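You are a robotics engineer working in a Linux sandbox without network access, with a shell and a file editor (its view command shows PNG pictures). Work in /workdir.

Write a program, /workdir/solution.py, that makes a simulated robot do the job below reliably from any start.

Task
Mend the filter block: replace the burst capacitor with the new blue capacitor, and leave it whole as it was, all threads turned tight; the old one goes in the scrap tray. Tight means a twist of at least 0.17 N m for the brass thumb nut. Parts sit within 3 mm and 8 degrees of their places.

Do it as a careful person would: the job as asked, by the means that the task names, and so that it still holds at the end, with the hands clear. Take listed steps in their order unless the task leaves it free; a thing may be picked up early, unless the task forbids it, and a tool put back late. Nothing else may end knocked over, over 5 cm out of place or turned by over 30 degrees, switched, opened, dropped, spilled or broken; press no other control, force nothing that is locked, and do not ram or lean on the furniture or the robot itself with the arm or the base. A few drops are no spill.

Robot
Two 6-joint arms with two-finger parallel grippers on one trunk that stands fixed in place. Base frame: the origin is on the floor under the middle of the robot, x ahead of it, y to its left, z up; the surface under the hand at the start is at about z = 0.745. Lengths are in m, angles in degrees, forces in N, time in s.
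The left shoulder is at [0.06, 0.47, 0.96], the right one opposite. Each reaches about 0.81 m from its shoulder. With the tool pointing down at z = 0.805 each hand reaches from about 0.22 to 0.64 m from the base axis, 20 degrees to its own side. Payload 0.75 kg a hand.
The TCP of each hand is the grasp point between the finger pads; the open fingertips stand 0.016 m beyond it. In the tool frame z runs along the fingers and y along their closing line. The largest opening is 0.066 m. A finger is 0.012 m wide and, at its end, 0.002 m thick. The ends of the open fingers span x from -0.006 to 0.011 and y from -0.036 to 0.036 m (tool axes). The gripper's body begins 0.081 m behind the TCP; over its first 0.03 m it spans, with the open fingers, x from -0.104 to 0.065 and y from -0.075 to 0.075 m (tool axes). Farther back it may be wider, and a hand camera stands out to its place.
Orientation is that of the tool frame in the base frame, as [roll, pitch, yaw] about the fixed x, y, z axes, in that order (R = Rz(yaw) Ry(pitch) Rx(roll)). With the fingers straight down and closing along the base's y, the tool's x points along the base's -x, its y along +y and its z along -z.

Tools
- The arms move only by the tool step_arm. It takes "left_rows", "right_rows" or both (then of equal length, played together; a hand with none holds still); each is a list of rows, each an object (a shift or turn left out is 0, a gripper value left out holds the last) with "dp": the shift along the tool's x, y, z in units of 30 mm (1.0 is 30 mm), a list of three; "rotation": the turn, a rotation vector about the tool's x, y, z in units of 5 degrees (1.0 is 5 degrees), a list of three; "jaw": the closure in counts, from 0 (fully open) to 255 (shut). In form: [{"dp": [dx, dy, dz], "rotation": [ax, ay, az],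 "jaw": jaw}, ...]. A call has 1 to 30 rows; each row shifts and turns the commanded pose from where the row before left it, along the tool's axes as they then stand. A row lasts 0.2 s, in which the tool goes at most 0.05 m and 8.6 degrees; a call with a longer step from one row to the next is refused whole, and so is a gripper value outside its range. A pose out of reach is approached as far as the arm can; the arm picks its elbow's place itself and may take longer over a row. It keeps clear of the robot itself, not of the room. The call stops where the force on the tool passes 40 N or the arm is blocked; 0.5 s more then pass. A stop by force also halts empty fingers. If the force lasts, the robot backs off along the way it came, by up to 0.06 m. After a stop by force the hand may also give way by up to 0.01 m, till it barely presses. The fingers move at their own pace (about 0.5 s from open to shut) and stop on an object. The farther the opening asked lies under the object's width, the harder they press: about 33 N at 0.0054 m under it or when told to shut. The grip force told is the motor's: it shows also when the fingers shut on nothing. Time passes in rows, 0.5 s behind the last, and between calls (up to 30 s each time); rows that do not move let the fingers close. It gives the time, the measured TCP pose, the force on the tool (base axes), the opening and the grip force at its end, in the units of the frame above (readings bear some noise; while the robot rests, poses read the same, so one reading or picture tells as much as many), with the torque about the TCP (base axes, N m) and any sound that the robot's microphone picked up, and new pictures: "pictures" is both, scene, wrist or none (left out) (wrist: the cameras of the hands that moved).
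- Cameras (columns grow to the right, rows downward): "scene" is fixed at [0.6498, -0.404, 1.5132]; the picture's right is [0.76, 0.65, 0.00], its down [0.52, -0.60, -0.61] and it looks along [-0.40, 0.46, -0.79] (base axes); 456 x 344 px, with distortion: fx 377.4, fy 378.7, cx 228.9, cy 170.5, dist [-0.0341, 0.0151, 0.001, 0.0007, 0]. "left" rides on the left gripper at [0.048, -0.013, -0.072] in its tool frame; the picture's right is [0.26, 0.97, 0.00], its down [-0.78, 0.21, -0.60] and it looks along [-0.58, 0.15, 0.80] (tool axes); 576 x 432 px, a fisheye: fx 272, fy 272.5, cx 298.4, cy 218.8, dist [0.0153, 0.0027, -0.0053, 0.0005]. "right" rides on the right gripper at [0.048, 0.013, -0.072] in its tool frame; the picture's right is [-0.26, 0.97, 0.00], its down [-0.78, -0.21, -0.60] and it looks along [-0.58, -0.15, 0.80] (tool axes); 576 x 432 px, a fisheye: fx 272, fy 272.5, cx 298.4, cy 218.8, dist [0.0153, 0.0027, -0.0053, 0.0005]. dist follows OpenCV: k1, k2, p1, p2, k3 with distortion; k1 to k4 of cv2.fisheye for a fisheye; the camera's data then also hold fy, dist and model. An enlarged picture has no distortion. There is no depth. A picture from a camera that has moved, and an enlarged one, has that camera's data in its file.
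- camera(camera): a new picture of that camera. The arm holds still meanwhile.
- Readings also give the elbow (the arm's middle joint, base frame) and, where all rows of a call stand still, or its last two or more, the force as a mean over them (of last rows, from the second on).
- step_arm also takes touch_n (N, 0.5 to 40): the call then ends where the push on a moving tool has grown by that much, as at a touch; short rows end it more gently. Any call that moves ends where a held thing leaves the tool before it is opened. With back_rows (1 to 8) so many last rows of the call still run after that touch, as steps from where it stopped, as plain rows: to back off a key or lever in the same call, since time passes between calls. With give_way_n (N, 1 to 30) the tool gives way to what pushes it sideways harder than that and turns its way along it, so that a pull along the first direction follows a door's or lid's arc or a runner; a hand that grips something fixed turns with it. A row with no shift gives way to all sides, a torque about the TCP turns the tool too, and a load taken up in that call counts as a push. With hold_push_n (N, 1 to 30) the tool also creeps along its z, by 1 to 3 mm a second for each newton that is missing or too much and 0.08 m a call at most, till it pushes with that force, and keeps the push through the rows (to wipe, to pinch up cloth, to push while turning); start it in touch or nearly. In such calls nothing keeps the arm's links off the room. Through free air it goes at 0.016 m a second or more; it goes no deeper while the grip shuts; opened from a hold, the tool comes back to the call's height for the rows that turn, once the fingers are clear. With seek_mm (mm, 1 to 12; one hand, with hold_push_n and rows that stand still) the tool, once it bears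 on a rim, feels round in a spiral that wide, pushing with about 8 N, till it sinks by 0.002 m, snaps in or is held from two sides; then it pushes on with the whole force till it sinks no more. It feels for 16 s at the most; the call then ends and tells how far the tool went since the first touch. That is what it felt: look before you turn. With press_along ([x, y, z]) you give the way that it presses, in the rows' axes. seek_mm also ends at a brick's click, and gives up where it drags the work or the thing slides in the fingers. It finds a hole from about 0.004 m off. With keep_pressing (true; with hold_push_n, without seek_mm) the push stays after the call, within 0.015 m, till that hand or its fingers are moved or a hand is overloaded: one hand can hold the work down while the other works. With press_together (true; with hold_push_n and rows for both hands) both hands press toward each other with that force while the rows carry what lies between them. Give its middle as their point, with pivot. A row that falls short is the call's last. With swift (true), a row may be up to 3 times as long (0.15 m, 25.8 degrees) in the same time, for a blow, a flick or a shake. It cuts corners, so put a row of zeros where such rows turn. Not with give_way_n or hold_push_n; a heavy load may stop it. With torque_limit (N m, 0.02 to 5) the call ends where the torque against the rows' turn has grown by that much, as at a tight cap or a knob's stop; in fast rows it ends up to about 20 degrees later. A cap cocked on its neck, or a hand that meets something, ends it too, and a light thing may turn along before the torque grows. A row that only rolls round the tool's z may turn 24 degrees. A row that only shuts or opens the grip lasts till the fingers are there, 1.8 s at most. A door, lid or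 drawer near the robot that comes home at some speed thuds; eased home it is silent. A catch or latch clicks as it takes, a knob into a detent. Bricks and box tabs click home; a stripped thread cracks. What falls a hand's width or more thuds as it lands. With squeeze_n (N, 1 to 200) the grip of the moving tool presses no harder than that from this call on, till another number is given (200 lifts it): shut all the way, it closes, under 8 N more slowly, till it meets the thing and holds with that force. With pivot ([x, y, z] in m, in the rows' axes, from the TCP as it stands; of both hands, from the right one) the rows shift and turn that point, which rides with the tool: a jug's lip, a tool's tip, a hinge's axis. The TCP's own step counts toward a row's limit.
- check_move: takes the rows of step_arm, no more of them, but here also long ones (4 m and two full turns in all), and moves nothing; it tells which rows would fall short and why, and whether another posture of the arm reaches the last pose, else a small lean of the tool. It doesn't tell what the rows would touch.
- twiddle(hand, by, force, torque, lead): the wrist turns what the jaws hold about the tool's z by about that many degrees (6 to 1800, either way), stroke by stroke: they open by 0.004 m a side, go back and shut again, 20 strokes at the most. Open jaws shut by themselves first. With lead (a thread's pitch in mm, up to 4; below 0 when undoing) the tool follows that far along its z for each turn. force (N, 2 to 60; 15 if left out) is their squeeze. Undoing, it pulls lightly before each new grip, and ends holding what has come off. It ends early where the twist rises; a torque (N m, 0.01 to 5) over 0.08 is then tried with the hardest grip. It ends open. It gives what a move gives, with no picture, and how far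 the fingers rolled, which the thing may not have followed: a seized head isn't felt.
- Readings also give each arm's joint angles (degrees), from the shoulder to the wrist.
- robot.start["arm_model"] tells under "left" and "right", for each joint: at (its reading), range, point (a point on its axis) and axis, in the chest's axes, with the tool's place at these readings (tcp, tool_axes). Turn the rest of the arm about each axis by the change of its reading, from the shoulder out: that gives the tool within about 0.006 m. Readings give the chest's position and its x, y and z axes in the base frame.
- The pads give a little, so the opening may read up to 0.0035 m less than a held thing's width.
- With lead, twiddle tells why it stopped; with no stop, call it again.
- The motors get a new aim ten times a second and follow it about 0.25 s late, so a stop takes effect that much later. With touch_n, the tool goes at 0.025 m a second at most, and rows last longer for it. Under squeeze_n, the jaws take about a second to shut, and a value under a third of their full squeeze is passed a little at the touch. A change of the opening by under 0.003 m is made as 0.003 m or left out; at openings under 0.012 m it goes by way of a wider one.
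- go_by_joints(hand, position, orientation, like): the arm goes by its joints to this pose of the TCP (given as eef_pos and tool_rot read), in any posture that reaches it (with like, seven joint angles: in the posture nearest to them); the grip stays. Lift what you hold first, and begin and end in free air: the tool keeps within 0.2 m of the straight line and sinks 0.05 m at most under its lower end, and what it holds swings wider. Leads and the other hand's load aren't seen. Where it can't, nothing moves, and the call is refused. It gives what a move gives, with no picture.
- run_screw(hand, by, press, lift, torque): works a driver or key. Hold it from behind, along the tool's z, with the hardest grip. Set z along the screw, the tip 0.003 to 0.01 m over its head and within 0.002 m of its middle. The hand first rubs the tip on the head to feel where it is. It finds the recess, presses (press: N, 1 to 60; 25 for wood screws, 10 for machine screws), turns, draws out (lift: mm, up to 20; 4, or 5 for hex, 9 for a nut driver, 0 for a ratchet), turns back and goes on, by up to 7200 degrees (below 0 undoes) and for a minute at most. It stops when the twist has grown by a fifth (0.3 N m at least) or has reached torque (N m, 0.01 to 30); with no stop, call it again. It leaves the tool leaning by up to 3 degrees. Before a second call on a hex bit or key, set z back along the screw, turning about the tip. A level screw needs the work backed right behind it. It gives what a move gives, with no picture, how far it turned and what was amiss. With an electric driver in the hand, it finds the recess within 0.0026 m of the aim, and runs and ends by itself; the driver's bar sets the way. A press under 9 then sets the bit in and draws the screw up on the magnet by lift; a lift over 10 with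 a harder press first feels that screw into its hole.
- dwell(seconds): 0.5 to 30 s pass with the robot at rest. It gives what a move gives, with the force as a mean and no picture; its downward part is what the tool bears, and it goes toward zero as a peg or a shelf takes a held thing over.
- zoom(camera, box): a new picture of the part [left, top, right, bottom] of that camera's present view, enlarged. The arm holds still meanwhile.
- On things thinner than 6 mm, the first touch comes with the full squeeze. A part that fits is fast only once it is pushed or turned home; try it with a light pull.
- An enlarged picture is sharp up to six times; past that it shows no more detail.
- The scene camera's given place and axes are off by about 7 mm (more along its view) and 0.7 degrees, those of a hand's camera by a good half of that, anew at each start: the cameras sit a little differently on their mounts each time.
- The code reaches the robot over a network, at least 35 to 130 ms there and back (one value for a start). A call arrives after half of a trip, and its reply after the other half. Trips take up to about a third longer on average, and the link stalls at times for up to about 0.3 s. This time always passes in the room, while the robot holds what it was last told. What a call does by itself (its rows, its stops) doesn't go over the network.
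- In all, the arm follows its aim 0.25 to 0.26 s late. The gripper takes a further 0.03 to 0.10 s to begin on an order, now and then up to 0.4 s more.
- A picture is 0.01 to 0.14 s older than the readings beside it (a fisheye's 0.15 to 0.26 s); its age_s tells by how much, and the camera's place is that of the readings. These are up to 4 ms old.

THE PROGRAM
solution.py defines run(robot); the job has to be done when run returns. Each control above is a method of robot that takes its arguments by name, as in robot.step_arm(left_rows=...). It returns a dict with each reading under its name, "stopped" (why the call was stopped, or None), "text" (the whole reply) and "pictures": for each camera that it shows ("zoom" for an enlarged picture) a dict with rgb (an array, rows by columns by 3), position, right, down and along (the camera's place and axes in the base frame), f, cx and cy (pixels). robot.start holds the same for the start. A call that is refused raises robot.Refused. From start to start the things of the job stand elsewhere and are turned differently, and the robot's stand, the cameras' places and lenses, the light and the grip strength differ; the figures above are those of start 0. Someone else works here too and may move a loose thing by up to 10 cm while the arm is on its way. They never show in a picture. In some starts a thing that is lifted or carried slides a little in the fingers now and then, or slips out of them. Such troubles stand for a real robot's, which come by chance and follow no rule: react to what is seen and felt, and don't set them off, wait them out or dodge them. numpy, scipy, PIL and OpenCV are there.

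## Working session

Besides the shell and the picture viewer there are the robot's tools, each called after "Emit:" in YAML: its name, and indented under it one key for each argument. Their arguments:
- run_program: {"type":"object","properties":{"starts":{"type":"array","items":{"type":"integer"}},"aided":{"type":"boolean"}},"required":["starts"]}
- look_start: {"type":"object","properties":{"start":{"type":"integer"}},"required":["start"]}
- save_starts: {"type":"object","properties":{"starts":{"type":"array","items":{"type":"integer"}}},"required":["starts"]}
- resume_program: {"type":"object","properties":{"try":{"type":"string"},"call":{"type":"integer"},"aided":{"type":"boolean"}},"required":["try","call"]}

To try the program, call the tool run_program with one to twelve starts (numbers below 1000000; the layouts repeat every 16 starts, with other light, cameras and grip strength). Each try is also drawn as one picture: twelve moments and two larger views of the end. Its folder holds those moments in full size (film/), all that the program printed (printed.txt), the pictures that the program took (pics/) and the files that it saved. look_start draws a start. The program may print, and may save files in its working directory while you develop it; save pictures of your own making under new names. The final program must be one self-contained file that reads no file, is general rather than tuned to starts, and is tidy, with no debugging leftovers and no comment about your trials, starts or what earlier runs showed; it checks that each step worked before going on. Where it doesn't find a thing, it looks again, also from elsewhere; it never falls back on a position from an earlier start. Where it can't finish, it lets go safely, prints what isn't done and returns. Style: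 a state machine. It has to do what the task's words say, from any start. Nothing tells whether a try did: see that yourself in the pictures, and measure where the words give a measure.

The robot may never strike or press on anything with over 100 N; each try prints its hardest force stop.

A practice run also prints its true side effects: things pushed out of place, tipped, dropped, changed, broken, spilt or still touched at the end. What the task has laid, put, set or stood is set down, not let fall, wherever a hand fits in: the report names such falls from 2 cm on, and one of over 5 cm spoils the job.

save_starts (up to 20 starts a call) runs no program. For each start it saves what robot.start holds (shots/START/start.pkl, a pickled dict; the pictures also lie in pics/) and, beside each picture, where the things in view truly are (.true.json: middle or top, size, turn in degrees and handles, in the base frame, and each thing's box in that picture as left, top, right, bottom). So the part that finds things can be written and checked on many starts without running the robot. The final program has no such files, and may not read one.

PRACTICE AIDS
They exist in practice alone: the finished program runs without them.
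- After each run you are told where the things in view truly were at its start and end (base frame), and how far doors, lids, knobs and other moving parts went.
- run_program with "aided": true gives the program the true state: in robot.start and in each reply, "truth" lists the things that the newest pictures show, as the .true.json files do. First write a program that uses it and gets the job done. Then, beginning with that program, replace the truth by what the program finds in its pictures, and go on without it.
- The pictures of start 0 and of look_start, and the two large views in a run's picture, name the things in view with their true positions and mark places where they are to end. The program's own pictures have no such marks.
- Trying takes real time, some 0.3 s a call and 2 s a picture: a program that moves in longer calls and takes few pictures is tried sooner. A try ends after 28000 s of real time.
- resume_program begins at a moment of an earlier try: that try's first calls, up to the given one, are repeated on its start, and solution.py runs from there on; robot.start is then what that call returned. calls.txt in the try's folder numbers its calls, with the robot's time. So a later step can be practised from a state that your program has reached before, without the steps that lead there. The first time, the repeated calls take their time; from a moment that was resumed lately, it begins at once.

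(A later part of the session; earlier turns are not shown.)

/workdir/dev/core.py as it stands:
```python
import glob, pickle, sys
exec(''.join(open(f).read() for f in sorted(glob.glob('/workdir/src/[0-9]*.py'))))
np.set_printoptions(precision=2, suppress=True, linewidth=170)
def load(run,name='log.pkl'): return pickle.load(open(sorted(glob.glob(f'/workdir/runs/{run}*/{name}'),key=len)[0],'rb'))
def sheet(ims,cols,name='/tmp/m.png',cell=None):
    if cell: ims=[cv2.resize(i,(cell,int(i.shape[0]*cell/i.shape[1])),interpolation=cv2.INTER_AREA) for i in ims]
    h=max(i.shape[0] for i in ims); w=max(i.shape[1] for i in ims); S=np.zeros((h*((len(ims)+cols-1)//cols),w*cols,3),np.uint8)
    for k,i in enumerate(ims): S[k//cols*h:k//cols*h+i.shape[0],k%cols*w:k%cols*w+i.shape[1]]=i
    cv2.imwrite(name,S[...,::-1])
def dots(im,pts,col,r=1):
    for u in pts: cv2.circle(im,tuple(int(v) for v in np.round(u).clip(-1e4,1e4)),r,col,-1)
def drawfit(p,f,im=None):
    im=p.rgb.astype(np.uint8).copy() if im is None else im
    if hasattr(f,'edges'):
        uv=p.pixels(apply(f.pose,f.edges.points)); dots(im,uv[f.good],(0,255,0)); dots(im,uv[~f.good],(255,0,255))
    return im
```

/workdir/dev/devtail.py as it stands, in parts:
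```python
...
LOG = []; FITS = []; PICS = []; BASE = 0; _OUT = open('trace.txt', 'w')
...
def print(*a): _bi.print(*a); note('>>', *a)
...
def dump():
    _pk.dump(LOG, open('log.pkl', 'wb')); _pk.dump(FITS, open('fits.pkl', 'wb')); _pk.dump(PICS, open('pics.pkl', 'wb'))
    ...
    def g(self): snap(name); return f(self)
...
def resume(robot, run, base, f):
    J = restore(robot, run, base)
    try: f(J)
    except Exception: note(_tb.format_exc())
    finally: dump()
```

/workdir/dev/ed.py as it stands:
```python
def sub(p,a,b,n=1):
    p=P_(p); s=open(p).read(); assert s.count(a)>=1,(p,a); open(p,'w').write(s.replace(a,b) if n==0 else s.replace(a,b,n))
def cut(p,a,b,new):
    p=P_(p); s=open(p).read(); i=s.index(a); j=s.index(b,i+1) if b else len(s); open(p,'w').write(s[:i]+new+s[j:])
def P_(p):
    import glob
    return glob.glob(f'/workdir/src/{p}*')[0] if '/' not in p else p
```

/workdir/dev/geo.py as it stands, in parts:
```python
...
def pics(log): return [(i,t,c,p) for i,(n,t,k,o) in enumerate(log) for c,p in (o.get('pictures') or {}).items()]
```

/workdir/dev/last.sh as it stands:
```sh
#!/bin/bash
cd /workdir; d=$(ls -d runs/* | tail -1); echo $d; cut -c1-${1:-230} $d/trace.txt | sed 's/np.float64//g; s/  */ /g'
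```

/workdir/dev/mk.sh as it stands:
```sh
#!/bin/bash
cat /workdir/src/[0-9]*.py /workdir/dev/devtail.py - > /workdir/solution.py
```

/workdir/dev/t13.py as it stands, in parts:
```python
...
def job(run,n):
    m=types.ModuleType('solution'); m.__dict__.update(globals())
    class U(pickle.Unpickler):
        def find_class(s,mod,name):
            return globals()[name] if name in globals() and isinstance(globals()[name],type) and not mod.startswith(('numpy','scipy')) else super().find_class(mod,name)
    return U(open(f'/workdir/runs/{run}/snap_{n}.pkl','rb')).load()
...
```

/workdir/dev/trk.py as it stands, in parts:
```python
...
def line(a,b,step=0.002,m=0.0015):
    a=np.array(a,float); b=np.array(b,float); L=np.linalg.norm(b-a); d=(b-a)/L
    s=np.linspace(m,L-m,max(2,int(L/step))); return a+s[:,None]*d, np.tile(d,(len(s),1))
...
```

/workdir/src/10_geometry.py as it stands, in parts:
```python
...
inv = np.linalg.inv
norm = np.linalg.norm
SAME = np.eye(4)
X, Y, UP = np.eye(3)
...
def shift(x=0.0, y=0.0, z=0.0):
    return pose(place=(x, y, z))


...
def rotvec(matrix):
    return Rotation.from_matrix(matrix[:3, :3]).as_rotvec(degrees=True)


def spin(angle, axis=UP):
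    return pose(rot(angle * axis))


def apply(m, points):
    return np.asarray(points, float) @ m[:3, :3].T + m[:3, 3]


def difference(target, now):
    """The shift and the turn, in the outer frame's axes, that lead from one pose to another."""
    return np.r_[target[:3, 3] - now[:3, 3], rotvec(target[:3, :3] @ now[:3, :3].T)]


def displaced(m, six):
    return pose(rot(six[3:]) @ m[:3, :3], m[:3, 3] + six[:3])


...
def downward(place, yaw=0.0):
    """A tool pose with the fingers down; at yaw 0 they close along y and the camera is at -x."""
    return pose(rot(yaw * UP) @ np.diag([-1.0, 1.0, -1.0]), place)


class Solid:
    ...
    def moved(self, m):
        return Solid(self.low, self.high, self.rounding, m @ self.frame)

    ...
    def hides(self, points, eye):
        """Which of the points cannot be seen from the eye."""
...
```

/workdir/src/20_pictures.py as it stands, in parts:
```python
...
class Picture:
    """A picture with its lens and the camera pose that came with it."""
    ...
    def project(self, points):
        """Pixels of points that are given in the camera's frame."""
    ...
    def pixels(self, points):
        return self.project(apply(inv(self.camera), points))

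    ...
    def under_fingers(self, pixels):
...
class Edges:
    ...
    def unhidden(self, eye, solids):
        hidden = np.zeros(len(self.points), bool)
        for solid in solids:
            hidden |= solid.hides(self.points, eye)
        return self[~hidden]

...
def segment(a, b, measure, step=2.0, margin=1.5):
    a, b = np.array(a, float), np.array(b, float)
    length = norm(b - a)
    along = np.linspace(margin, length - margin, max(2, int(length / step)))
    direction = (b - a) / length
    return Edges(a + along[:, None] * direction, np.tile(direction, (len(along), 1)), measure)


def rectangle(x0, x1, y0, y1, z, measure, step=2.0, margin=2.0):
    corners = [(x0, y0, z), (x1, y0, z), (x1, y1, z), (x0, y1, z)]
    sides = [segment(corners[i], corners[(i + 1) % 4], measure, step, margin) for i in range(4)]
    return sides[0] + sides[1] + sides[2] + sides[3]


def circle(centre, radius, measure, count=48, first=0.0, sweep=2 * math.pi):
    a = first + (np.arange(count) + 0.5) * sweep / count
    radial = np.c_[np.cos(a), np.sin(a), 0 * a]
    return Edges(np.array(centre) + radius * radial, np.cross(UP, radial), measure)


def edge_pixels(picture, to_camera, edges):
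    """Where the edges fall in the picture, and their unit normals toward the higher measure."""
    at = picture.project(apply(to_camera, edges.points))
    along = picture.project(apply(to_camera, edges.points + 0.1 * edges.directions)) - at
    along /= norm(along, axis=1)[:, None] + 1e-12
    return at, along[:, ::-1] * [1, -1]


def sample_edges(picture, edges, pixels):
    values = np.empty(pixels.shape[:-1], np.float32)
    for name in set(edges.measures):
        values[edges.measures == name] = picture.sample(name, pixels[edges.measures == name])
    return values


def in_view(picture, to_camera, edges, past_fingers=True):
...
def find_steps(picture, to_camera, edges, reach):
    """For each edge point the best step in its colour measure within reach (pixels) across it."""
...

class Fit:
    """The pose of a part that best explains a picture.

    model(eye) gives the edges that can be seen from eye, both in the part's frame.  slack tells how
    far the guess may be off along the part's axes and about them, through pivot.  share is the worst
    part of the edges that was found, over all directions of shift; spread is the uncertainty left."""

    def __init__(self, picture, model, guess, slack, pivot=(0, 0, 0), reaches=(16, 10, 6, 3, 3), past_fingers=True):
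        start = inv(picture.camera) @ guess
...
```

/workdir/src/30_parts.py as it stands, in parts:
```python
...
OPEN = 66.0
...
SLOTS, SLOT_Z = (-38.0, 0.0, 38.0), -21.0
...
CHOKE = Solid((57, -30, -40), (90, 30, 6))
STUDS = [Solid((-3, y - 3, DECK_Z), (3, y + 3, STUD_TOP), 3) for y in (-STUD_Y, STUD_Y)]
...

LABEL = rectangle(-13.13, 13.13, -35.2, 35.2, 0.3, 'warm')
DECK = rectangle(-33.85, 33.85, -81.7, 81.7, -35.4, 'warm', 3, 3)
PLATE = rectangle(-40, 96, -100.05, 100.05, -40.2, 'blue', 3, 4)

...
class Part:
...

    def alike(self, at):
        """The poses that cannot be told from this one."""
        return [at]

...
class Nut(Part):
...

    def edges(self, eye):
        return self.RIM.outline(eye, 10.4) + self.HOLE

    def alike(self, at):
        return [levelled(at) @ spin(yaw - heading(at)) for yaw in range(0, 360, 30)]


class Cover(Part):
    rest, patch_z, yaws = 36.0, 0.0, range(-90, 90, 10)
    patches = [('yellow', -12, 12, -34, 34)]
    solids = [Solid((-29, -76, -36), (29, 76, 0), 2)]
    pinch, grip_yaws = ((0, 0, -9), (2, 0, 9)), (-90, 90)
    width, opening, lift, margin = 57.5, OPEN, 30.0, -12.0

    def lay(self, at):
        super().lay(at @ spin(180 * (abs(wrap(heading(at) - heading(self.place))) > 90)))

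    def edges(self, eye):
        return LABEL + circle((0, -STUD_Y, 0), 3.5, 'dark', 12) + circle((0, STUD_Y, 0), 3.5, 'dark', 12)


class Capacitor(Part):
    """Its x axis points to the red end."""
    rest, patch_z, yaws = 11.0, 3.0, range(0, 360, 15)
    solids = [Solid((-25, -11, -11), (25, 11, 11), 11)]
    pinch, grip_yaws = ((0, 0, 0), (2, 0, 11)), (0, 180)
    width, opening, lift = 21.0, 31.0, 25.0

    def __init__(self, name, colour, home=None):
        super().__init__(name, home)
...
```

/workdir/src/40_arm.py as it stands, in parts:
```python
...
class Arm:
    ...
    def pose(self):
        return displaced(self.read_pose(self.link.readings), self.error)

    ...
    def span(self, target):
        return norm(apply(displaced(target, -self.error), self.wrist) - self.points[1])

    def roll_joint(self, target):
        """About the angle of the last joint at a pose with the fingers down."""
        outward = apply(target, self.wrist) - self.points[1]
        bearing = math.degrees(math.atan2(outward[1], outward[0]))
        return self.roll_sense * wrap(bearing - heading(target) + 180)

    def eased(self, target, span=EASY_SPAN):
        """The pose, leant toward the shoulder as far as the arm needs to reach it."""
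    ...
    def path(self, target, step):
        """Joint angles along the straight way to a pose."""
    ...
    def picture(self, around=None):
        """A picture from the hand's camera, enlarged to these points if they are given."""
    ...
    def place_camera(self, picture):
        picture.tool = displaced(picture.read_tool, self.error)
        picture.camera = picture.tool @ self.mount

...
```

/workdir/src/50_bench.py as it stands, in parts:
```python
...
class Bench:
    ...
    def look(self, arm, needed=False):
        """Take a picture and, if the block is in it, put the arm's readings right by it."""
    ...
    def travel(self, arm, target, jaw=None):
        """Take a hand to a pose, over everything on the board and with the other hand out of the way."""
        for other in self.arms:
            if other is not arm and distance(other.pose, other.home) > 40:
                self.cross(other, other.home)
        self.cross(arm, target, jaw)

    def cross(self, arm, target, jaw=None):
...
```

View /tmp/m.png

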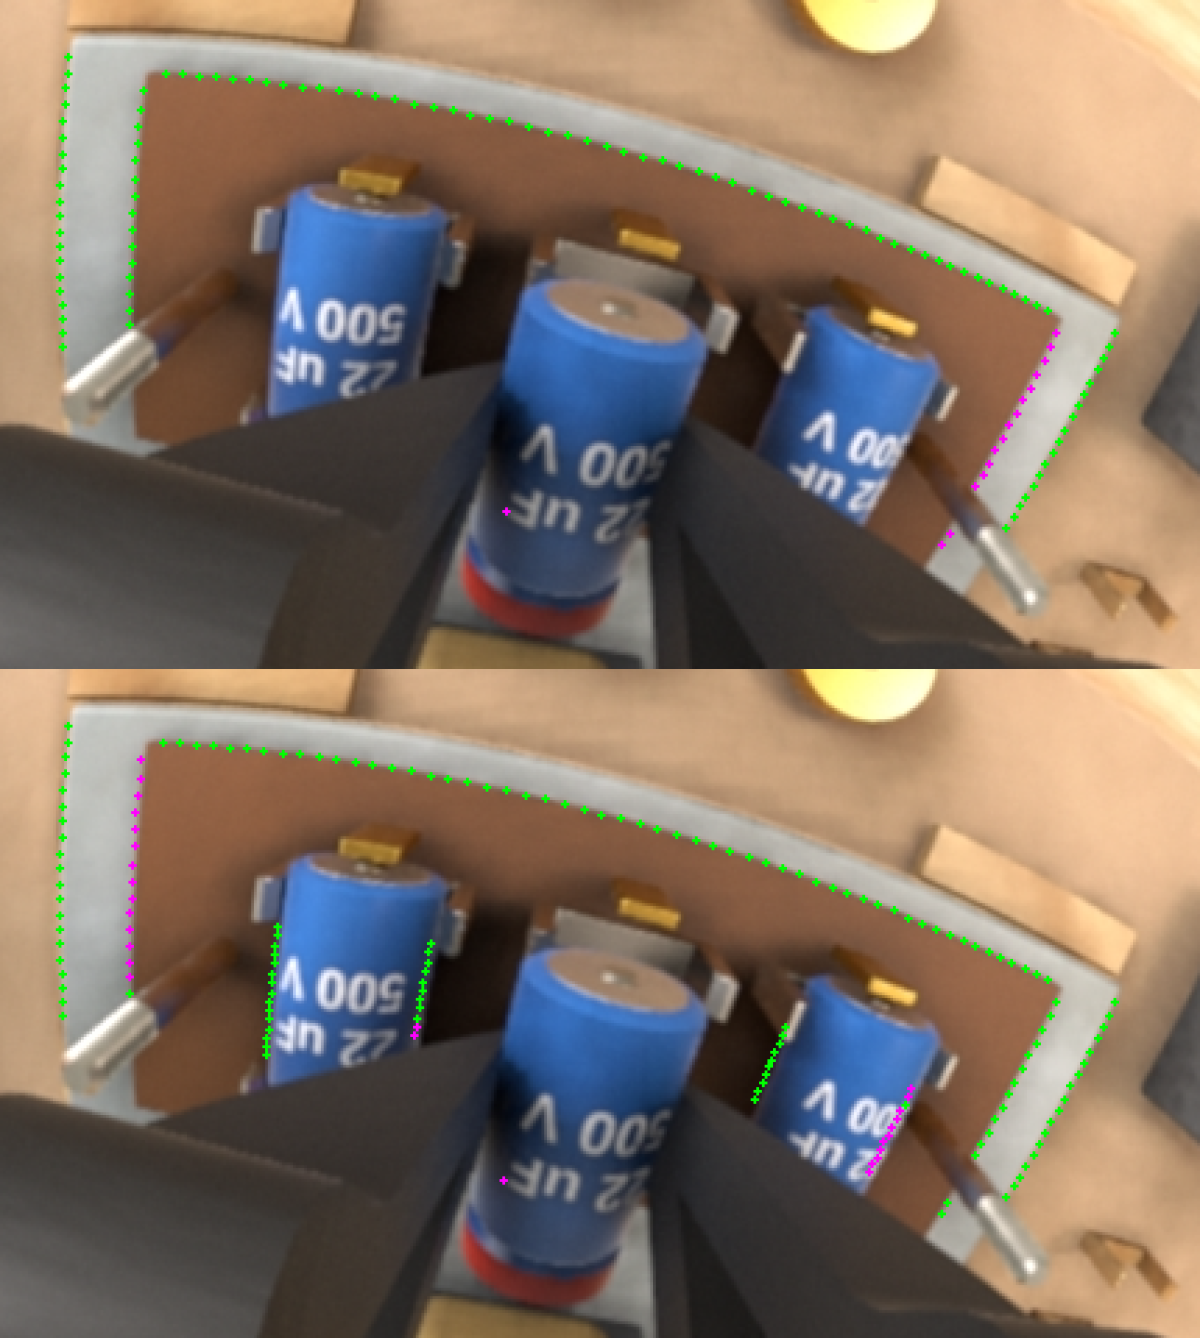

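```bash
cd /workdir; cat > dev/collect.py <<'E'
exec(open('/workdir/dev/core.py').read())
import os,re
out=[]
for d in sorted(glob.glob('/workdir/runs/0[12]*')):
    if not os.path.exists(d+'/pics.pkl') or not os.path.exists(d+'/trace.txt'): continue
    P=pickle.load(open(d+'/pics.pkl','rb')); L=pickle.load(open(d+'/log.pkl','rb')); F=pickle.load(open(d+'/fits.pkl','rb'))
    for n,cam,tool,gap in P:
        if L[n][0]!='camera': continue
        fs=[f for f in F if f[0]==n and f[1]=='look']
        if not fs or max(f[4] for f in fs)<0.6: continue
        o=L[n][3]; data=list(o['pictures'].values())[0]
        T={}
        for x in o.get('truth',[]):
            if 'centre' in x: T.setdefault(x['name'],[]).append(1000*np.array(x['centre']))
        if 'filter block' not in T: continue
        org=T['filter block'][0]-[28,0,-25]
        cov=[c-org for c in T.get('grey filter cover',[])]
        covered=bool(cov) and norm(cov[0]-[0,0,-18])<1.5
        caps=[c-org for k in('blue capacitor','burst capacitor') for c in T.get(k,[])]
        blues=[c-org for c in T.get('blue capacitor',[])]
        out.append(dict(run=d[-12:],n=n,data=data,cam=cam,tool=tool,gap=gap,covered=covered,cov=cov,caps=caps,blues=blues))
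print(len(out),sum(o['covered'] for o in out))
for o in out:
    if not o['covered']: print(o['run'],o['n'],o['cam'][:3,3].round(),o['cov'],round(o['gap']),len(o['blues']))
pickle.dump(out,open('/tmp/views.pkl','wb'))
E
python3 dev/collect.py | cut -c1-150
```

```text
56 41
s/016_start1 151 [-36.  -9. 128.] [array([-46., 219., -43.])] 66 3
s/016_start1 153 [-46. -11. 112.] [array([-46., 219., -43.])] 31 3
s/016_start1 155 [-44. -10.  87.] [array([-46., 219., -43.])] 31 3
/016_start13 150 [-34. -13. 135.] [array([-38., 220., -43.])] 66 3
/016_start13 154 [-55.  -1. 111.] [array([-38., 220., -43.])] 31 3
/016_start13 156 [-53.  -1.  69.] [array([-38., 220., -43.])] 31 3
/022_start13 1 [-55. 270. 106.] [array([-38., 220., -43.])] 66 3
/022_start13 3 [-54. 268.  82.] [array([-38., 220., -43.])] 66 3
/022_start13 12 [-11.  51. 102.] [array([ 4., -1.,  6.])] 57 3
/022_start13 19 [-12.  60.  93.] [array([2., 3., 0.])] 57 3
/022_start13 26 [-16.  57.  89.] [array([-1.,  1., -4.])] 57 3
s/026_start1 18 [-44. -12.  96.] [array([-46., 219., -43.])] 20 3
s/026_start1 25 [-43. -12.  87.] [array([-46., 219., -43.])] 20 3
s/026_start1 30 [-44. -11.  84.] [array([-46., 219., -43.])] 20 3
s/026_start1 45 [-44. -10.  74.] [array([-45., 219., -43.])] 32 3
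```

```bash
cd /workdir; dev/mk.sh <<'E'
def exp(J):
    for x, y, z, yaw in ((0,0,36,0),(30,0,70,0),(0,38,36,0),(0,-38,36,0),(0,0,36,90),(0,0,36,-90),(0,64,40,-90),(0,0,90,-90),(0,0,40,170),(-30,0,60,170),(0,64,36,45),(0,-64,40,0),(0,-64,40,-90),(0,-30,70,60),(0,-100,90,0)):
        view = downward((x, y, z), yaw)
        a = min(J.arms, key=lambda a: a.span(view))
        if abs(a.roll_joint(view)) > 160: continue
        J.travel(a, a.eased(view), OPEN)
        J.look(a)
        if (x, y, z) == (0, 0, 36):
            p = a.picture(apply(SAME, [(-30,-30,-21),(30,30,-21),(-30,30,-21),(30,-30,-21)])); PICS.append((len(LOG) - 1, p.camera, p.tool, p.gap))
def run(robot): resume(robot, '016_start13', 148, exp)
E
```

```text
(no output)
```

Emit:
resume_program:
  try: "016_start13"
  call: 148
  aided: true

```text
start 13: the program ran to its end; ended at 343 s after 58 calls; force stops 0; side effects: none; picture: runs/027_start13/film.png
truly, at the start (base frame, m): grey filter cover middle [0.425, 0.03, 0.8], turned -90.0 degrees; blue capacitor middle [0.347, 0.036, 0.768], turned -103.0 degrees; brass thumb nut middle [0.425, 0.094, 0.823], turned -90.0 degrees; brass thumb nut middle [0.425, -0.034, 0.823], turned -90.0 degrees; scrap tray top [0.448, -0.195, 0.761], turned -90.0 degrees; scrap tray middle [0.448, -0.195, 0.769], turned -90.0 degrees; filter block middle [0.453, 0.03, 0.793], turned -90.0 degrees; filter board middle [0.438, 0.03, 0.761], turned -90.0 degrees; speaker plug middle [0.578, -0.17, 0.752], turned -177.0 degrees; spare preamp valve middle [0.635, 0.245, 0.798], turned -90.0 degrees; dummy load middle [0.658, -0.09, 0.781], turned -90.0 degrees; spare rectifier valve middle [0.63, 0.36, 0.815], turned -90.0 degrees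; valve rack middle [0.615, 0.3, 0.756], turned -90.0 degrees
truly, at the end (base frame, m): grey filter cover middle [0.386, 0.249, 0.775], turned -89.0 degrees; blue capacitor middle [0.424, 0.067, 0.797], turned -90.0 degrees; blue capacitor middle [0.347, 0.036, 0.768], turned -103.0 degrees; blue capacitor middle [0.424, -0.009, 0.797], turned -90.0 degrees; brass thumb nut middle [0.464, 0.256, 0.762], turned 173.0 degrees; brass thumb nut middle [0.351, -0.127, 0.762], turned 128.0 degrees; burst capacitor middle [0.424, 0.029, 0.797], turned -90.0 degrees; scrap tray top [0.448, -0.195, 0.761], turned -90.0 degrees; filter block middle [0.452, 0.029, 0.793], turned -90.0 degrees; filter board middle [0.438, 0.03, 0.761], turned -90.0 degrees; scrap tray middle [0.448, -0.195, 0.769], turned -90.0 degrees; speaker plug middle [0.578, -0.17, 0.752], turned -177.0 degrees; dummy load middle [0.658, -0.09, 0.781], turned -90.0 degrees; blackened fuse middle [0.587, 0.215, 0.779], turned -90.0 degrees; speaker lead middle [0.624, -0.315, 0.748]; amplifier plug middle [0.755, 0.022, 0.793], turned -90.0 degrees
truly, parts that move: bench outlet switch turns from -12 (shut) to 12 (open) degrees: -12 at the start, -12 to -12 on the way, -12 at the end
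```

```bash
cd /workdir; dev/last.sh 260 | grep -v "play/"
```

```text
runs/027_start13
 look #152 share 0.99 of 1 spread 0.68 err [ 2.46 7.81 1. -0.73 2.51 3.16]
 look #156 share 0.99 of 1 spread 0.84 err [ 2.55 7.91 0.89 -0.83 2.68 3.02]
 look #159 share 0.99 of 1 spread 0.76 err [ 2.35 7.17 1.08 -0.64 2.55 3.56]
 look #164 share 0.81 of 1 spread 0.83 err [ 3.35 4.87 0.94 -1.71 0.57 0.32]
 look #169 share 0.98 of 1 spread 0.44 err [ 0.96 9.02 0.84 -1.28 3.06 3.3 ]
 look #174 share 0.99 of 1 spread 0.40 err [ 1.75 5.9 1.42 -0.88 2.53 3.27]
 look #179 share 0.99 of 1 spread 0.42 err [ 1.13 4.94 1.75 -0.8 2.45 3.73]
 look #182 share 0.99 of 1 spread 0.75 err [ 1.67 5.81 1.7 -0.81 2.5 2.94]
 look #185 share 0.89 of 1 spread 0.86 err [-1.02 6.8 0.93 -1.22 2.62 3.17]
 look #188 share 0.99 of 1 spread 0.79 err [-0.15 7.53 1.02 -1.16 2.59 3.21]
 look #192 share 0.97 of 1 spread 0.52 err [ 1.38 7.77 1.45 -0.92 2.86 3.69]
 look #197 share 0.98 of 1 spread 0.81 err [ 3.47 4.31 1.39 -1.41 0.61 0.37]
 look #201 share 0.98 of 1 spread 0.93 err [ 2.22 2. 0.8 -0.42 0.5 0.39]
 look #204 share 0.96 of 1 spread 0.59 err [ 3.92 4.6 1.95 -1.3 0.83 0.12]
 look #206 share 0.98 of 1 spread 1.01 err [ 4.46 5.25 2.79 -1.71 0.89 0.27]
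```

```bash
cd /workdir; python3 dev/collect.py | head -1; cat > dev/bundle.py <<'E'
exec(open('/workdir/dev/core.py').read())
from scipy.optimize import least_squares
V=pickle.load(open('/tmp/views.pkl','rb'))
names='dx dy dz px0 px1 py pz bev capR'.split()
p0=np.array([33.85,81.7,-35.4,-40,96,100.05,-40.2,0,11.])
def groups(q,eye,v):
    dx,dy,dz,px0,px1,py,pz,bev,R=q
    G={}
    e=rectangle(-33.85,33.85,-81.7,81.7,0,'warm',3,3); e.points=e.points*[dx/33.85,dy/81.7,0]+[0,0,dz]; G['deck']=e
    e=rectangle(-40,96,-100,100,0,'blue',3,4); e.points=(e.points+[40,0,0])*[(px1-px0)/136,py/100,0]+[px0,0,pz]
    n=np.cross(e.directions,UP); u=eye-e.points; u-=e.directions*(u*e.directions).sum(1)[:,None]; u/=norm(u,axis=1)[:,None]
    w=np.cross(e.directions,u); e.points=e.points+bev*(w-n); G['plate']=e
    if v['covered']: G['label']=LABEL[:]
    else:
        E=None
        for y0 in (-38,38):
            ee=eye-[0,y0,-21]; mid=math.atan2(ee[2],ee[1]); half=math.acos(R/math.hypot(ee[1],ee[2]))
            for s in (-1,1):
                y,z=y0+R*math.cos(mid+s*half),-21+R*math.sin(mid+s*half)
                c=segment((-12,y,z),(12,y,z),'blue',2,1); c=c if s>0 else -c
                E=c if E is None else E+c
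        G['cap']=E
    return G
obs=[]
for v in V:
    p=Picture(v['data'],SAME); p.camera=v['cam']; p.tool=v['tool']; p.gap=v['gap']
    if v['cov'] and not v['covered'] and abs(v['cov'][0][1])<100: continue
    eye=p.camera[:3,3]; sol=[CHOKE,*STUDS]+(Cover.solids if v['covered'] else [s.moved(shift(0,y,-21)) for y in SLOTS for s in Capacitor.solids])
    o=dict(p=p,v=v,g={})
    for k,e in groups(p0,eye,v).items():
        keep=np.ones(len(e.points),bool)
        if k in('deck','plate'): keep&=~(((eye-e.points)*np.cross(e.directions,UP)).sum(1)>0)
        if k!='label':
            for s in sol:
                if k=='cap' and s.rounding==11: continue
                keep&=~s.hides(e.points,eye)
        loc=apply(inv(p.camera),e.points); at=p.project(loc)
        keep&=(loc[:,2]>.42*norm(loc,axis=1))&(at>9).all(1)&(at<[567,423]).all(1)&~p.under_fingers(at)
        if keep.sum()<4: continue
        t,n,f=find_steps(p,inv(p.camera),e[keep],5); idx=np.where(keep)[0][f]
        o['g'][k]=(idx,t[f],n[f])
    if sum(len(g[0]) for g in o['g'].values())>50: obs.append(o)
    p.maps={}
def res(o,q,six,bias):
    cam=displaced(o['p'].camera,six); G=groups(q,cam[:3,3],o['v']); out={}
    for k,(idx,t,n) in o['g'].items():
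        out[k]=((o['p'].project(apply(inv(cam),G[k].points[idx]))-t)*n).sum(1)+bias.get(k,0)
    return out
def solve(obs,free,fb):
    q=p0.copy(); B={k:0. for k in('deck','plate','cap','label')}; S=[np.zeros(6) for o in obs]; m=len(free)+len(fb)
    for it in range(8):
        H=np.eye(m)*.3; g=np.zeros(m); st=[]
        for o,s in zip(obs,S):
            f=lambda q,s,B: np.concatenate(list(res(o,q,s,B).values()))
            r=f(q,s,B); Js=np.array([f(q,s+d,B)-r for d in 1e-3*np.eye(6)]).T/1e-3
            Jq=np.array([f(q+1e-3*np.eye(9)[i],s,B)-r for i in free]+[f(q,s,{**B,k:B[k]+1e-3})-r for k in fb]).T.reshape(len(r),m)/1e-3
            w=1/(1+(r/(1.5 if it<3 else .8))**2)**2
            A=Js.T@(Js*w[:,None])+np.eye(6)*.02; C=Js.T@(Jq*w[:,None]); b=Js.T@(w*r)
            H+=Jq.T@(Jq*w[:,None])-C.T@np.linalg.solve(A,C); g+=Jq.T@(w*r)-C.T@np.linalg.solve(A,b); st.append((A,C,b))
        d=-np.linalg.solve(H,g); q[free]+=d[:len(free)]
        for k,x in zip(fb,d[len(free):]): B[k]+=x
        S=[s-np.linalg.solve(A,b+C@d) for s,(A,C,b) in zip(S,st)]
    R={}
    for o,s in zip(obs,S):
        for k,r in res(o,q,s,B).items(): R.setdefault(k,[]).extend(r)
    print(' '.join(f'{names[i]}={q[i]:.2f}' for i in free),{k:round(B[k],2) for k in fb},'mad',{k:round(np.median(np.abs(r)),2) for k,r in R.items()})
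    return q,B,S
if __name__=='__main__':
  for sel in ('start1','start13','start6',''):
    O=[o for o in obs if o['v']['run'].endswith(sel)]; print(sel,len(O))
    solve(O,[],[]); solve(O,[],['deck','plate','cap','label']); solve(O,[0,1,2,3,4,5,6,7],['deck','plate','cap','label'])
E
time python3 dev/bundle.py 2>&1 | sed 's/np.float64//g'
```

```text
71 41
start1 17
 {} mad {'plate': (0.11), 'label': (0.07), 'deck': (0.77), 'cap': (1.82)}
 {'deck': (1.21), 'plate': (0.16), 'cap': (-0.96), 'label': (-0.01)} mad {'plate': (0.09), 'label': (0.06), 'deck': (0.17), 'cap': (0.55)}
dx=34.18 dy=81.62 dz=-36.54 px0=-39.48 px1=96.22 py=100.02 pz=-38.97 bev=-3.20 {'deck': (0.07), 'plate': (0.13), 'cap': (-1.01), 'label': (0.0)} mad {'plate': (0.09), 'label': (0.07), 'deck': (0.11), 'cap': (0.59)}
start13 32
 {} mad {'deck': (0.27), 'plate': (0.13), 'label': (0.07), 'cap': (0.94)}
 {'deck': (0.4), 'plate': (-0.1), 'cap': (-1.02), 'label': (-0.01)} mad {'deck': (0.17), 'plate': (0.11), 'label': (0.07), 'cap': (0.35)}
dx=34.18 dy=82.36 dz=-36.67 px0=-40.08 px1=96.18 py=100.38 pz=-40.57 bev=0.78 {'deck': (0.38), 'plate': (-0.0), 'cap': (-1.07), 'label': (-0.06)} mad {'deck': (0.12), 'plate': (0.09), 'label': (0.07), 'cap': (0.33)}
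start6 0
 {} mad {}
 {'deck': (0.0), 'plate': (0.0), 'cap': (0.0), 'label': (0.0)} mad {}
dx=33.85 dy=81.70 dz=-35.40 px0=-40.00 px1=96.00 py=100.05 pz=-40.20 bev=0.00 {'deck': (0.0), 'plate': (0.0), 'cap': (0.0), 'label': (0.0)} mad {}
 63
 {} mad {'plate': (0.12), 'label': (0.07), 'deck': (0.3), 'cap': (1.0)}
 {'deck': (0.5), 'plate': (-0.05), 'cap': (-1.02), 'label': (-0.06)} mad {'plate': (0.11), 'label': (0.07), 'deck': (0.2), 'cap': (0.39)}
dx=34.08 dy=82.12 dz=-36.76 px0=-40.10 px1=96.30 py=100.47 pz=-40.70 bev=0.58 {'deck': (0.28), 'plate': (0.13), 'cap': (-1.04), 'label': (-0.05)} mad {'plate': (0.1), 'label': (0.07), 'deck': (0.13), 'cap': (0.37)}
real	0m20.569s
user	0m20.250s
sys	0m0.345s
```

```bash
cd /workdir; cat > dev/b2.py <<'E'
import sys
src=open('/workdir/dev/bundle.py').read()
mode=sys.argv[1]
patch='''
_fs=find_steps
def find_steps(p,tc,e,reach):
    t,n,f=_fs(p,tc,e,reach)
    off=np.arange(-6,6.01,.5); ac=t[:,None]+off[None,:,None]*n[:,None]; al=(n[:,::-1]*[-1,1])[:,None]
    prof=np.stack([sum(map_coordinates(p.rgb[...,c],[(ac+k*al)[...,1],(ac+k*al)[...,0]],order=1) for k in(-1.5,0,1.5)) for c in range(3)],-1)
    sl=gaussian_filter1d(prof,1.8,axis=1,order=1)
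    if mode=='rgb': d=sl[:,12]
    elif mode=='chroma': d=sl[:,12]-sl[:,12].mean(1)[:,None]
    elif mode=='hue':
        m=prof[:,12]/norm(prof[:,12],axis=1)[:,None]; d=sl[:,12]-m*(sl[:,12]*m).sum(1)[:,None]
    s=(sl*d[:,None]).sum(-1); i=s[:,8:17].argmax(1)+8; r=np.arange(len(t))
    a,b,c=s[r,i-1],s[r,i],s[r,i+1]
    o=off[i]+.25*((a-c)/np.minimum(a-2*b+c,-1e-9)).clip(-1,1)
    return t+o[:,None]*n,n,f
'''
src=src.replace("obs=[]\n",patch+"obs=[]\n").split("if __name__")[0]
exec(src)
for sel in ('start1','start13',''):
    O=[o for o in obs if o['v']['run'].endswith(sel)]; print(sel,len(O))
    solve(O,[],['deck','plate','cap','label']); solve(O,[0,1,2,3,4,5,6,7,8],[])
E
for m in rgb chroma hue; do echo == $m; python3 dev/b2.py $m 2>&1 | sed 's/np.float64//g; s/[()'"'"']//g'; done
```

```text
== rgb
start1 17
 {deck: 0.59, plate: 0.37, cap: -0.37, label: 0.1} mad {plate: 0.13, label: 0.05, deck: 0.18, cap: 0.27}
dx=33.96 dy=81.60 dz=-35.85 px0=-39.35 px1=95.82 py=99.52 pz=-38.88 bev=-2.22 capR=11.23 {} mad {plate: 0.12, label: 0.04, deck: 0.08, cap: 0.2}
start13 32
 {deck: 0.17, plate: 0.47, cap: -0.26, label: 0.24} mad {deck: 0.16, plate: 0.15, label: 0.08, cap: 0.15}
dx=34.06 dy=82.02 dz=-36.46 px0=-39.60 px1=95.51 py=99.66 pz=-39.84 bev=-0.15 capR=11.16 {} mad {deck: 0.11, plate: 0.14, label: 0.08, cap: 0.14}
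 63
 {deck: 0.19, plate: 0.41, cap: -0.29, label: 0.17} mad {plate: 0.14, label: 0.06, deck: 0.19, cap: 0.18}
dx=34.03 dy=81.90 dz=-36.28 px0=-39.59 px1=95.71 py=99.74 pz=-39.87 bev=-0.25 capR=11.18 {} mad {plate: 0.13, label: 0.05, deck: 0.12, cap: 0.16}
== chroma
start1 17
 {deck: 0.86, plate: 0.31, cap: 0.03, label: 0.28} mad {plate: 0.07, label: 0.04, deck: 0.19, cap: 0.36}
dx=34.48 dy=82.22 dz=-37.14 px0=-39.76 px1=97.12 py=100.45 pz=-40.98 bev=0.28 capR=10.99 {} mad {plate: 0.07, label: 0.04, deck: 0.09, cap: 0.34}
start13 32
 {deck: 0.42, plate: 0.37, cap: 0.08, label: 0.34} mad {deck: 0.14, plate: 0.08, label: 0.08, cap: 0.19}
dx=34.01 dy=82.09 dz=-36.89 px0=-40.00 px1=96.28 py=100.24 pz=-41.40 bev=1.91 capR=10.97 {} mad {deck: 0.09, plate: 0.07, label: 0.11, cap: 0.22}
 63
 {deck: 0.44, plate: 0.33, cap: 0.07, label: 0.29} mad {plate: 0.08, label: 0.05, deck: 0.19, cap: 0.22}
dx=34.03 dy=82.09 dz=-36.84 px0=-40.01 px1=96.45 py=100.32 pz=-41.51 bev=2.29 capR=10.99 {} mad {plate: 0.07, label: 0.06, deck: 0.1, cap: 0.26}
== hue
start1 17
 {deck: 0.85, plate: 0.43, cap: 0.09, label: 0.5} mad {plate: 0.07, label: 0.07, deck: 0.15, cap: 0.45}
dx=34.52 dy=82.36 dz=-36.70 px0=-39.68 px1=97.05 py=100.47 pz=-39.29 bev=-3.20 capR=10.79 {} mad {plate: 0.08, label: 0.07, deck: 0.1, cap: 0.75}
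start13 32
 {deck: 0.37, plate: 0.46, cap: 0.21, label: 0.47} mad {deck: 0.14, plate: 0.08, label: 0.08, cap: 0.27}
dx=34.03 dy=82.08 dz=-36.75 px0=-39.89 px1=96.01 py=100.07 pz=-41.01 bev=1.47 capR=10.91 {} mad {deck: 0.09, plate: 0.08, label: 0.15, cap: 0.31}
 63
 {deck: 0.38, plate: 0.4, cap: 0.2, label: 0.45} mad {plate: 0.08, label: 0.07, deck: 0.18, cap: 0.31}
dx=34.08 dy=82.13 dz=-36.60 px0=-39.93 px1=96.31 py=100.24 pz=-40.94 bev=1.49 capR=10.95 {} mad {plate: 0.08, label: 0.09, deck: 0.1, cap: 0.42}
```

```bash
cd /workdir; python3 - <<'E'
exec(open('/workdir/dev/core.py').read())
L=load('027'); print([(i+149,l[0]) for i,l in enumerate(L) if l[0]=='zoom'])
sheet([l[3]['pictures']['zoom']['rgb'] for l in L if l[0]=='zoom'],2,cell=700)
E
```

```text
[(153, 'zoom'), (170, 'zoom'), (175, 'zoom')]
```

View /tmp/m.png

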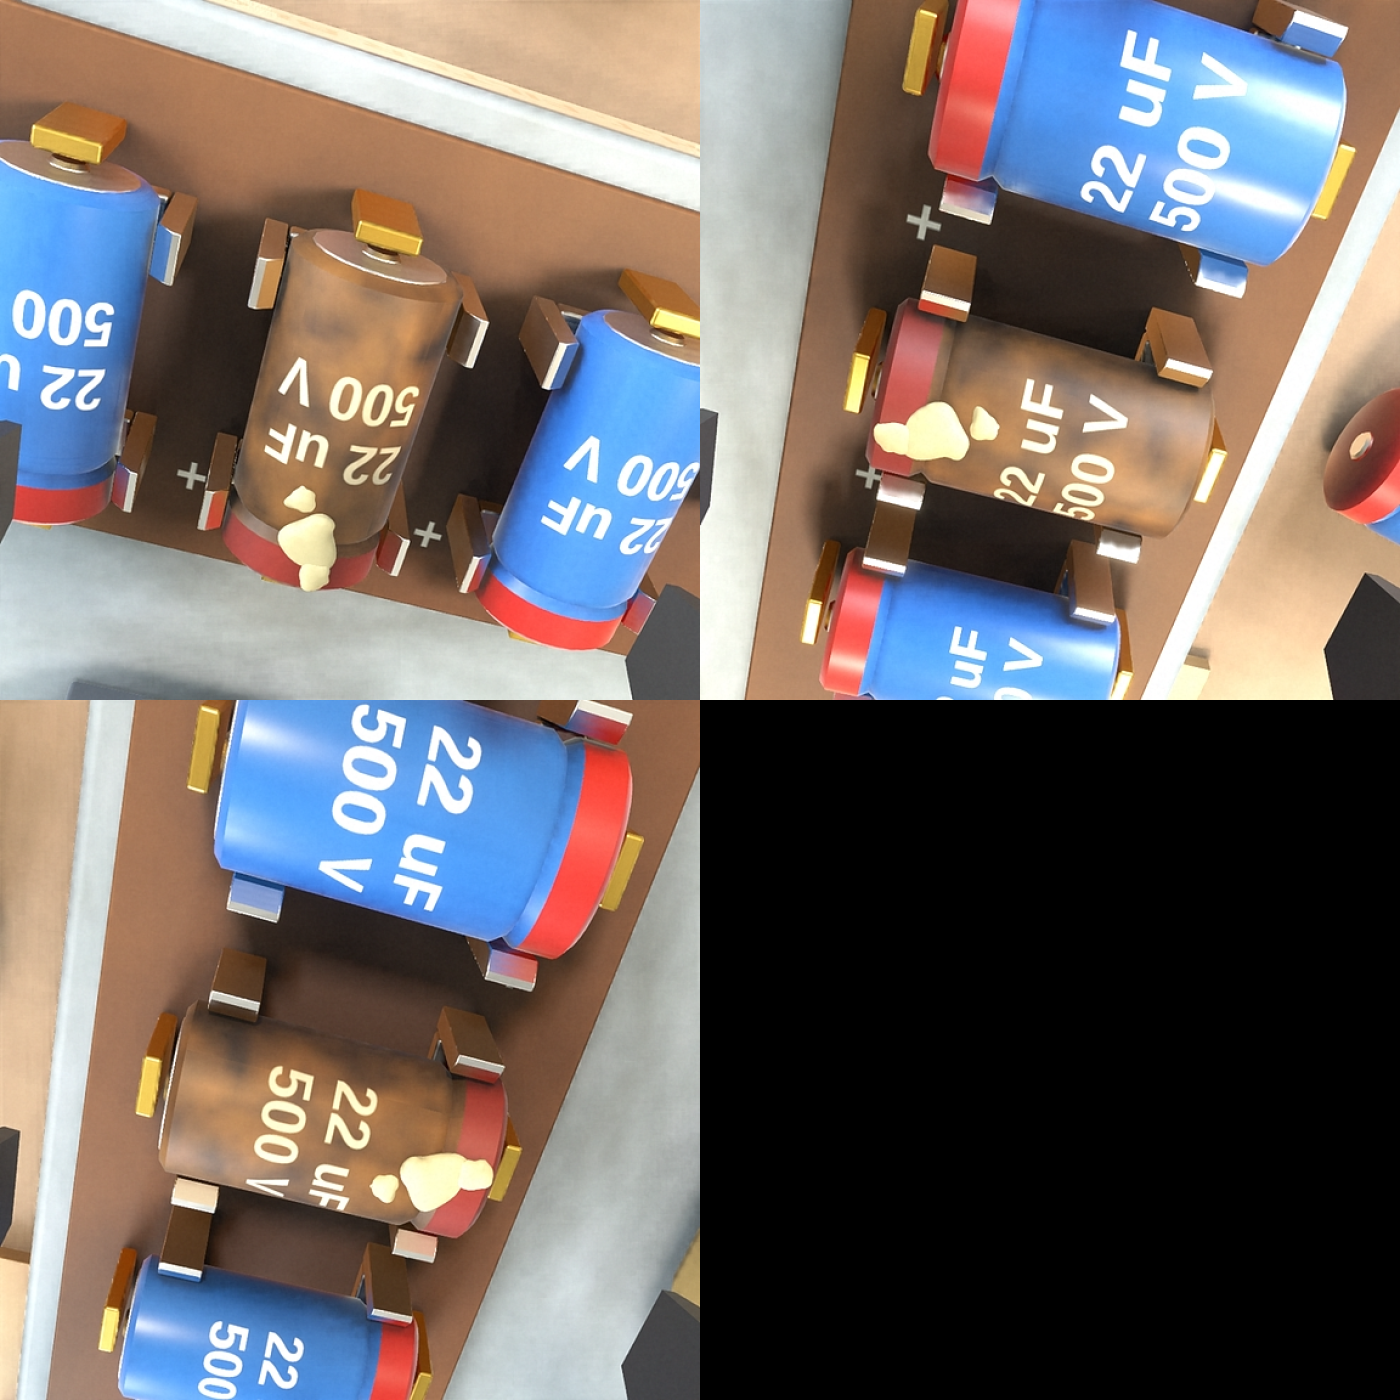

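```bash
cd /workdir; cp -r src dev/src_v1; python3 - <<'E'
exec(open('/workdir/dev/ed.py').read())
cut('20','def find_steps(','class Fit:','''def across(at, normal, offsets):
    """Pixels on three lines that cross an edge at each of its points."""
    along = normal[:, ::-1] * [-1, 1]
    return [(at + k * along)[:, None] + offsets[:, None] * normal[:, None] for k in (-1.5, 0, 1.5)]


def peak_offset(offsets, values, scores):
    """For each row, where its values peak near the best score."""
    i, rows = scores.argmax(1).clip(1, len(offsets) - 2), np.arange(len(values))
    a, b, c = values[rows, i - 1], values[rows, i], values[rows, i + 1]
    return (offsets[i] + 0.25 * ((a - c) / np.minimum(a - 2 * b + c, -1e-9)).clip(-1, 1))[:, None]


def find_steps(picture, to_camera, edges, reach):
    """For each edge point the best step in its colour measure within reach (pixels) across it."""
    at, normal = edge_pixels(picture, to_camera, edges)
    offsets = np.arange(-reach - 3, reach + 3.01, 0.5)
    profile = sum(sample_edges(picture, edges, line) for line in across(at, normal, offsets)) / 3
    slope = np.nan_to_num(2 * gaussian_filter1d(profile, 1.8, axis=1, order=1))
    peak = np.zeros_like(slope)
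    peak[:, 3:-3] = (slope[:, 3:-3] >= slope[:, 2:-4]) & (slope[:, 3:-3] > slope[:, 4:-2])
    score = peak * slope * np.exp(-0.5 * (offsets / reach) ** 2)
    at = at + peak_offset(offsets, slope, score) * normal
    return np.where((edges.measures == 'dark')[:, None], at, sharpened(picture, at, normal)), normal, score.max(1) > 0.008


def sharpened(picture, at, normal):
    """Blur shifts a step in a colour ratio toward its darker side; the plain colour change stays put."""
    offsets = np.arange(-6, 6.01, 0.5)
    profile = np.dstack([sum(map_coordinates(channel, line.T[::-1], order=1).T for line in across(at, normal, offsets))
                         for channel in picture.rgb.transpose(2, 0, 1)])
    slope = gaussian_filter1d(profile - profile.mean(2, keepdims=True), 1.8, axis=1, order=1)
    change = (slope * slope[:, offsets == 0]).sum(2)
    return at + peak_offset(offsets, change, np.where(abs(offsets) <= 2, change, -np.inf)) * normal


''')
cut('30',"    def edges(self, eye):\n        middle = math.atan2","    def alike(self, at):\n        return [at @ spin(angle, X)",'''    def edges(self, eye):
        def rim(x, radius, measure):
            """A ring round the axis, and where the side, the chamfer and the end face the eye along it."""
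            ring = circle((0, 0, x), radius, measure, 28).moved(pose([[0, 0, 1], [1, 0, 0], [0, 1, 0]]))
            ray = eye - ring.points
            outward, beyond = (ray * ring.points)[:, 1:].sum(1) / radius, ray[:, 0] * np.sign(x)
            return ring if x < 0 else -ring, outward > 0, CAP[5] * outward + beyond > 0, beyond > 0

        ring, side, _, _ = rim(CAP[0], 11, 'red')
        edges = -ring[side]
        for sign, measure in ((1, 'red'), (-1, self.colour)):
            ring, side, chamfer, _ = rim(sign * CAP[1], 11, measure)
            edges = edges + ring[side & ~chamfer] + -ring[chamfer & ~side]
            ring, _, chamfer, end = rim(sign * CAP[2], CAP[3], measure)
            edges = edges + (ring[chamfer] if sign < 0 else ring[chamfer & ~end] + -ring[end & ~chamfer])
        middle, half = math.atan2(eye[2], eye[1]), math.acos(min(11 / math.hypot(eye[1], eye[2]), 0.9))
        for sign in (-1, 1):
            y, z = 11 * math.cos(middle + sign * half), 11 * math.sin(middle + sign * half)
            side = segment((-19, y, z), (13, y, z), self.colour, 1.5) + segment((15, y, z), (20, y, z), 'red', 1.5, 1)
            edges = edges + (side if sign > 0 else -side)
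        return edges

''')
sub('30','class Capacitor(Part):','CAP = [15.1, 19.8, 21, 9, 11, 0.6]\nclass Capacitor(Part):')
E
cat > dev/b3.py <<'E'
exec(open('/workdir/dev/bundle.py').read().split("if __name__")[0].replace("names='dx dy dz px0 px1 py pz bev capR'","names='dx dy dz px0 px1 py pz bev lab'").replace("-40.2,0,11.])","-40.2,0,0.])").replace("bev,R=q","bev,lab=q; R=11").replace("G['label']=LABEL[:]","G['label']=rectangle(-13.13,13.13,-35.2,35.2,0.3,'warm'); G['label'].points=G['label'].points+lab*np.cross(G['label'].directions,UP)"))
for fr in ([0,1,2,3,4,5,6,8],[2,6,8]):
  for sel in ('start1','start13',''):
    if len(fr)==3: p0[:6]=[34,82,-36.5,-40,96,100]
    O=[o for o in obs if o['v']['run'].endswith(sel)]; q,B,S=solve(O,fr,[])
pickle.dump({(o['v']['run'],o['v']['n']):displaced(o['p'].camera,s)@inv(o['p'].camera) for o,s in zip(O,S)},open('/tmp/corr.pkl','wb'))
E
python3 dev/b3.py | sed 's/np.float64//g; s/[()'"'"']//g'
```

```text
dx=34.22 dy=81.74 dz=-36.60 px0=-39.42 px1=96.11 py=99.76 pz=-40.22 lab=-0.16 {} mad {plate: 0.07, label: 0.05, deck: 0.09, cap: 0.26}
dx=33.96 dy=81.96 dz=-36.87 px0=-39.82 px1=95.89 py=99.89 pz=-40.53 lab=-0.18 {} mad {deck: 0.09, plate: 0.07, label: 0.08, cap: 0.21}
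dx=33.94 dy=81.86 dz=-36.68 px0=-39.76 px1=95.84 py=99.84 pz=-40.33 lab=-0.16 {} mad {plate: 0.07, label: 0.06, deck: 0.1, cap: 0.22}
dz=-37.01 pz=-40.52 lab=-0.12 {} mad {plate: 0.07, label: 0.04, deck: 0.1, cap: 0.27}
dz=-36.98 pz=-40.72 lab=-0.17 {} mad {deck: 0.09, plate: 0.07, label: 0.08, cap: 0.2}
dz=-36.91 pz=-40.57 lab=-0.14 {} mad {plate: 0.07, label: 0.05, deck: 0.1, cap: 0.22}
```

```bash
cd /workdir; python3 - <<'E'
exec(open('/workdir/dev/ed.py').read())
sub('30',"LABEL = rectangle(-13.13, 13.13, -35.2, 35.2, 0.3, 'warm')","LABEL = rectangle(-13, 13, -35.05, 35.05, 0.3, 'warm')")
sub('30',"DECK = rectangle(-33.85, 33.85, -81.7, 81.7, -35.4, 'warm', 3, 3)","DECK = rectangle(-34, 34, -82, 82, -36.9, 'warm', 3, 3)")
sub('30',"-100.05, 100.05, -40.2,","-100, 100, -40.6,")
E
cat > dev/b4.py <<'E'
exec(open('/workdir/dev/core.py').read())
V=pickle.load(open('/tmp/views.pkl','rb')); C=pickle.load(open('/tmp/corr.pkl','rb'))
# near side of the deck
ds=[]
for v in V:
    if (v['run'],v['n']) not in C: continue
    p=Picture(v['data'],SAME); p.camera=C[v['run'],v['n']]@v['cam']; p.tool=C[v['run'],v['n']]@v['tool']; p.gap=v['gap']; eye=p.camera[:3,3]
    near=((eye-DECK.points)*np.cross(DECK.directions,UP)).sum(1)>25
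    e=in_view(p,inv(p.camera),DECK[near].moved(shift(z=-2)).unhidden(eye,[CHOKE,*STUDS]+Cover.solids))
    if len(e.points)<10: continue
    t,n,f=find_steps(p,inv(p.camera),e,4); r0=((p.pixels(e.points)-t)*n).sum(1); r1=((p.pixels(e.points-UP)-t)*n).sum(1)
    ds.append(2+np.median(-r0/(r1-r0)))
print('depth',np.round(sorted(ds),1))
# seated capacitors in zooms
L=load('027'); P={n:(c,t,g) for n,c,t,g in load('027','pics.pkl')}; pics=[]
for i,l in enumerate(L):
    if l[0]=='zoom':
        p=Picture(l[3]['pictures']['zoom'],SAME); c=C['/027_start13',i-1]; p.camera=c@P[i][0]; p.tool=c@P[i][1]; p.gap=66
        for y in (-38,38): pics.append((p,shift(0,y,-21),(.2,.2,.2,.1,.3,.3)))
L=load('026'); P={n:(c,t,g) for n,c,t,g in load('026','pics.pkl')}
import types
exec(open('/workdir/dev/t13.py').read().split("if __name__")[0].split('import types')[1]); J=job('026_start1',215); a=J.arms[0]
for i in (19,26,31):
    p=Picture(L[i][3]['pictures']['zoom'],J.link.origin); p.read_tool=p.camera@inv(a.told_mount); p.gap=20.5; a.place_camera(p)
    pics.append((p,p.tool@shift(2,0,10.5)@spin(180,Y),(4,.7,3,1,5,1)))
cap=J.new; ims=[]
def cost(show=False):
    s=0
    for p,g,sl in pics:
        f=Fit(p,cap.edges,g,sl,reaches=(14,8,5))
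        if not hasattr(f,'edges'): continue
        t,n,ok=find_steps(p,inv(p.camera)@f.pose,f.edges,5); r=((p.pixels(apply(f.pose,f.edges.points))-t)*n).sum(1)
        s+=np.mean(np.where(ok,r*r/(r*r+4),1))+0.02*norm(difference(f.pose,g)/sl)**2
        if show: print('%.2f'%f.share,(inv(g)@f.pose)[:3,3],rotvec(inv(g)@f.pose)); ims.append(drawfit(p,f))
    return s
best=cost()
for st in (.4,.2,.1):
  for i in range(4):
    for d in (st,-st):
        while True:
            CAP[i]+=d; c=cost()
            if c<best: best=c
            else: CAP[i]-=d; break
  print(np.round(CAP,2),best)
cost(True); sheet([ims[0],ims[3],ims[5],ims[-1]],2,cell=600)
E
time python3 dev/b4.py
```

```text
depth [0.2 0.2 0.3 0.4 0.4 0.7 0.8 0.9 1.1 1.1 1.4 1.5 1.6 1.8 2.5 2.6]
[15.1 20.2 21.   8.6 11.   0.6] 2.5638923729859373
[15.1 20.  21.   8.4 11.   0.6] 2.3656281310243785
[15.  20.  21.   8.4 11.   0.6] 2.3356625246052096
0.57 [0.06 0.2  0.03] [ 0.   -0.01  0.04]
0.32 [0.01 0.23 0.14] [-0.   -0.06  0.01]
0.53 [-0.25 -0.06  0.02] [-0.   -0.07  0.07]
0.03 [-0.09  0.11  0.07] [-0.   -0.   -0.04]
0.10 [ 0.19 -0.09  0.06] [-0.    0.04 -0.03]
0.70 [ 0.21 -0.01  0.1 ] [-0.    0.01 -0.02]
0.82 [1.24 0.18 1.14] [0.   0.92 0.25]
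0.85 [1.25 0.17 1.12] [0.   0.93 0.24]
0.89 [1.25 0.18 1.16] [0.   0.94 0.24]
real	0m5.259s
user	0m5.288s
sys	0m0.133s
```

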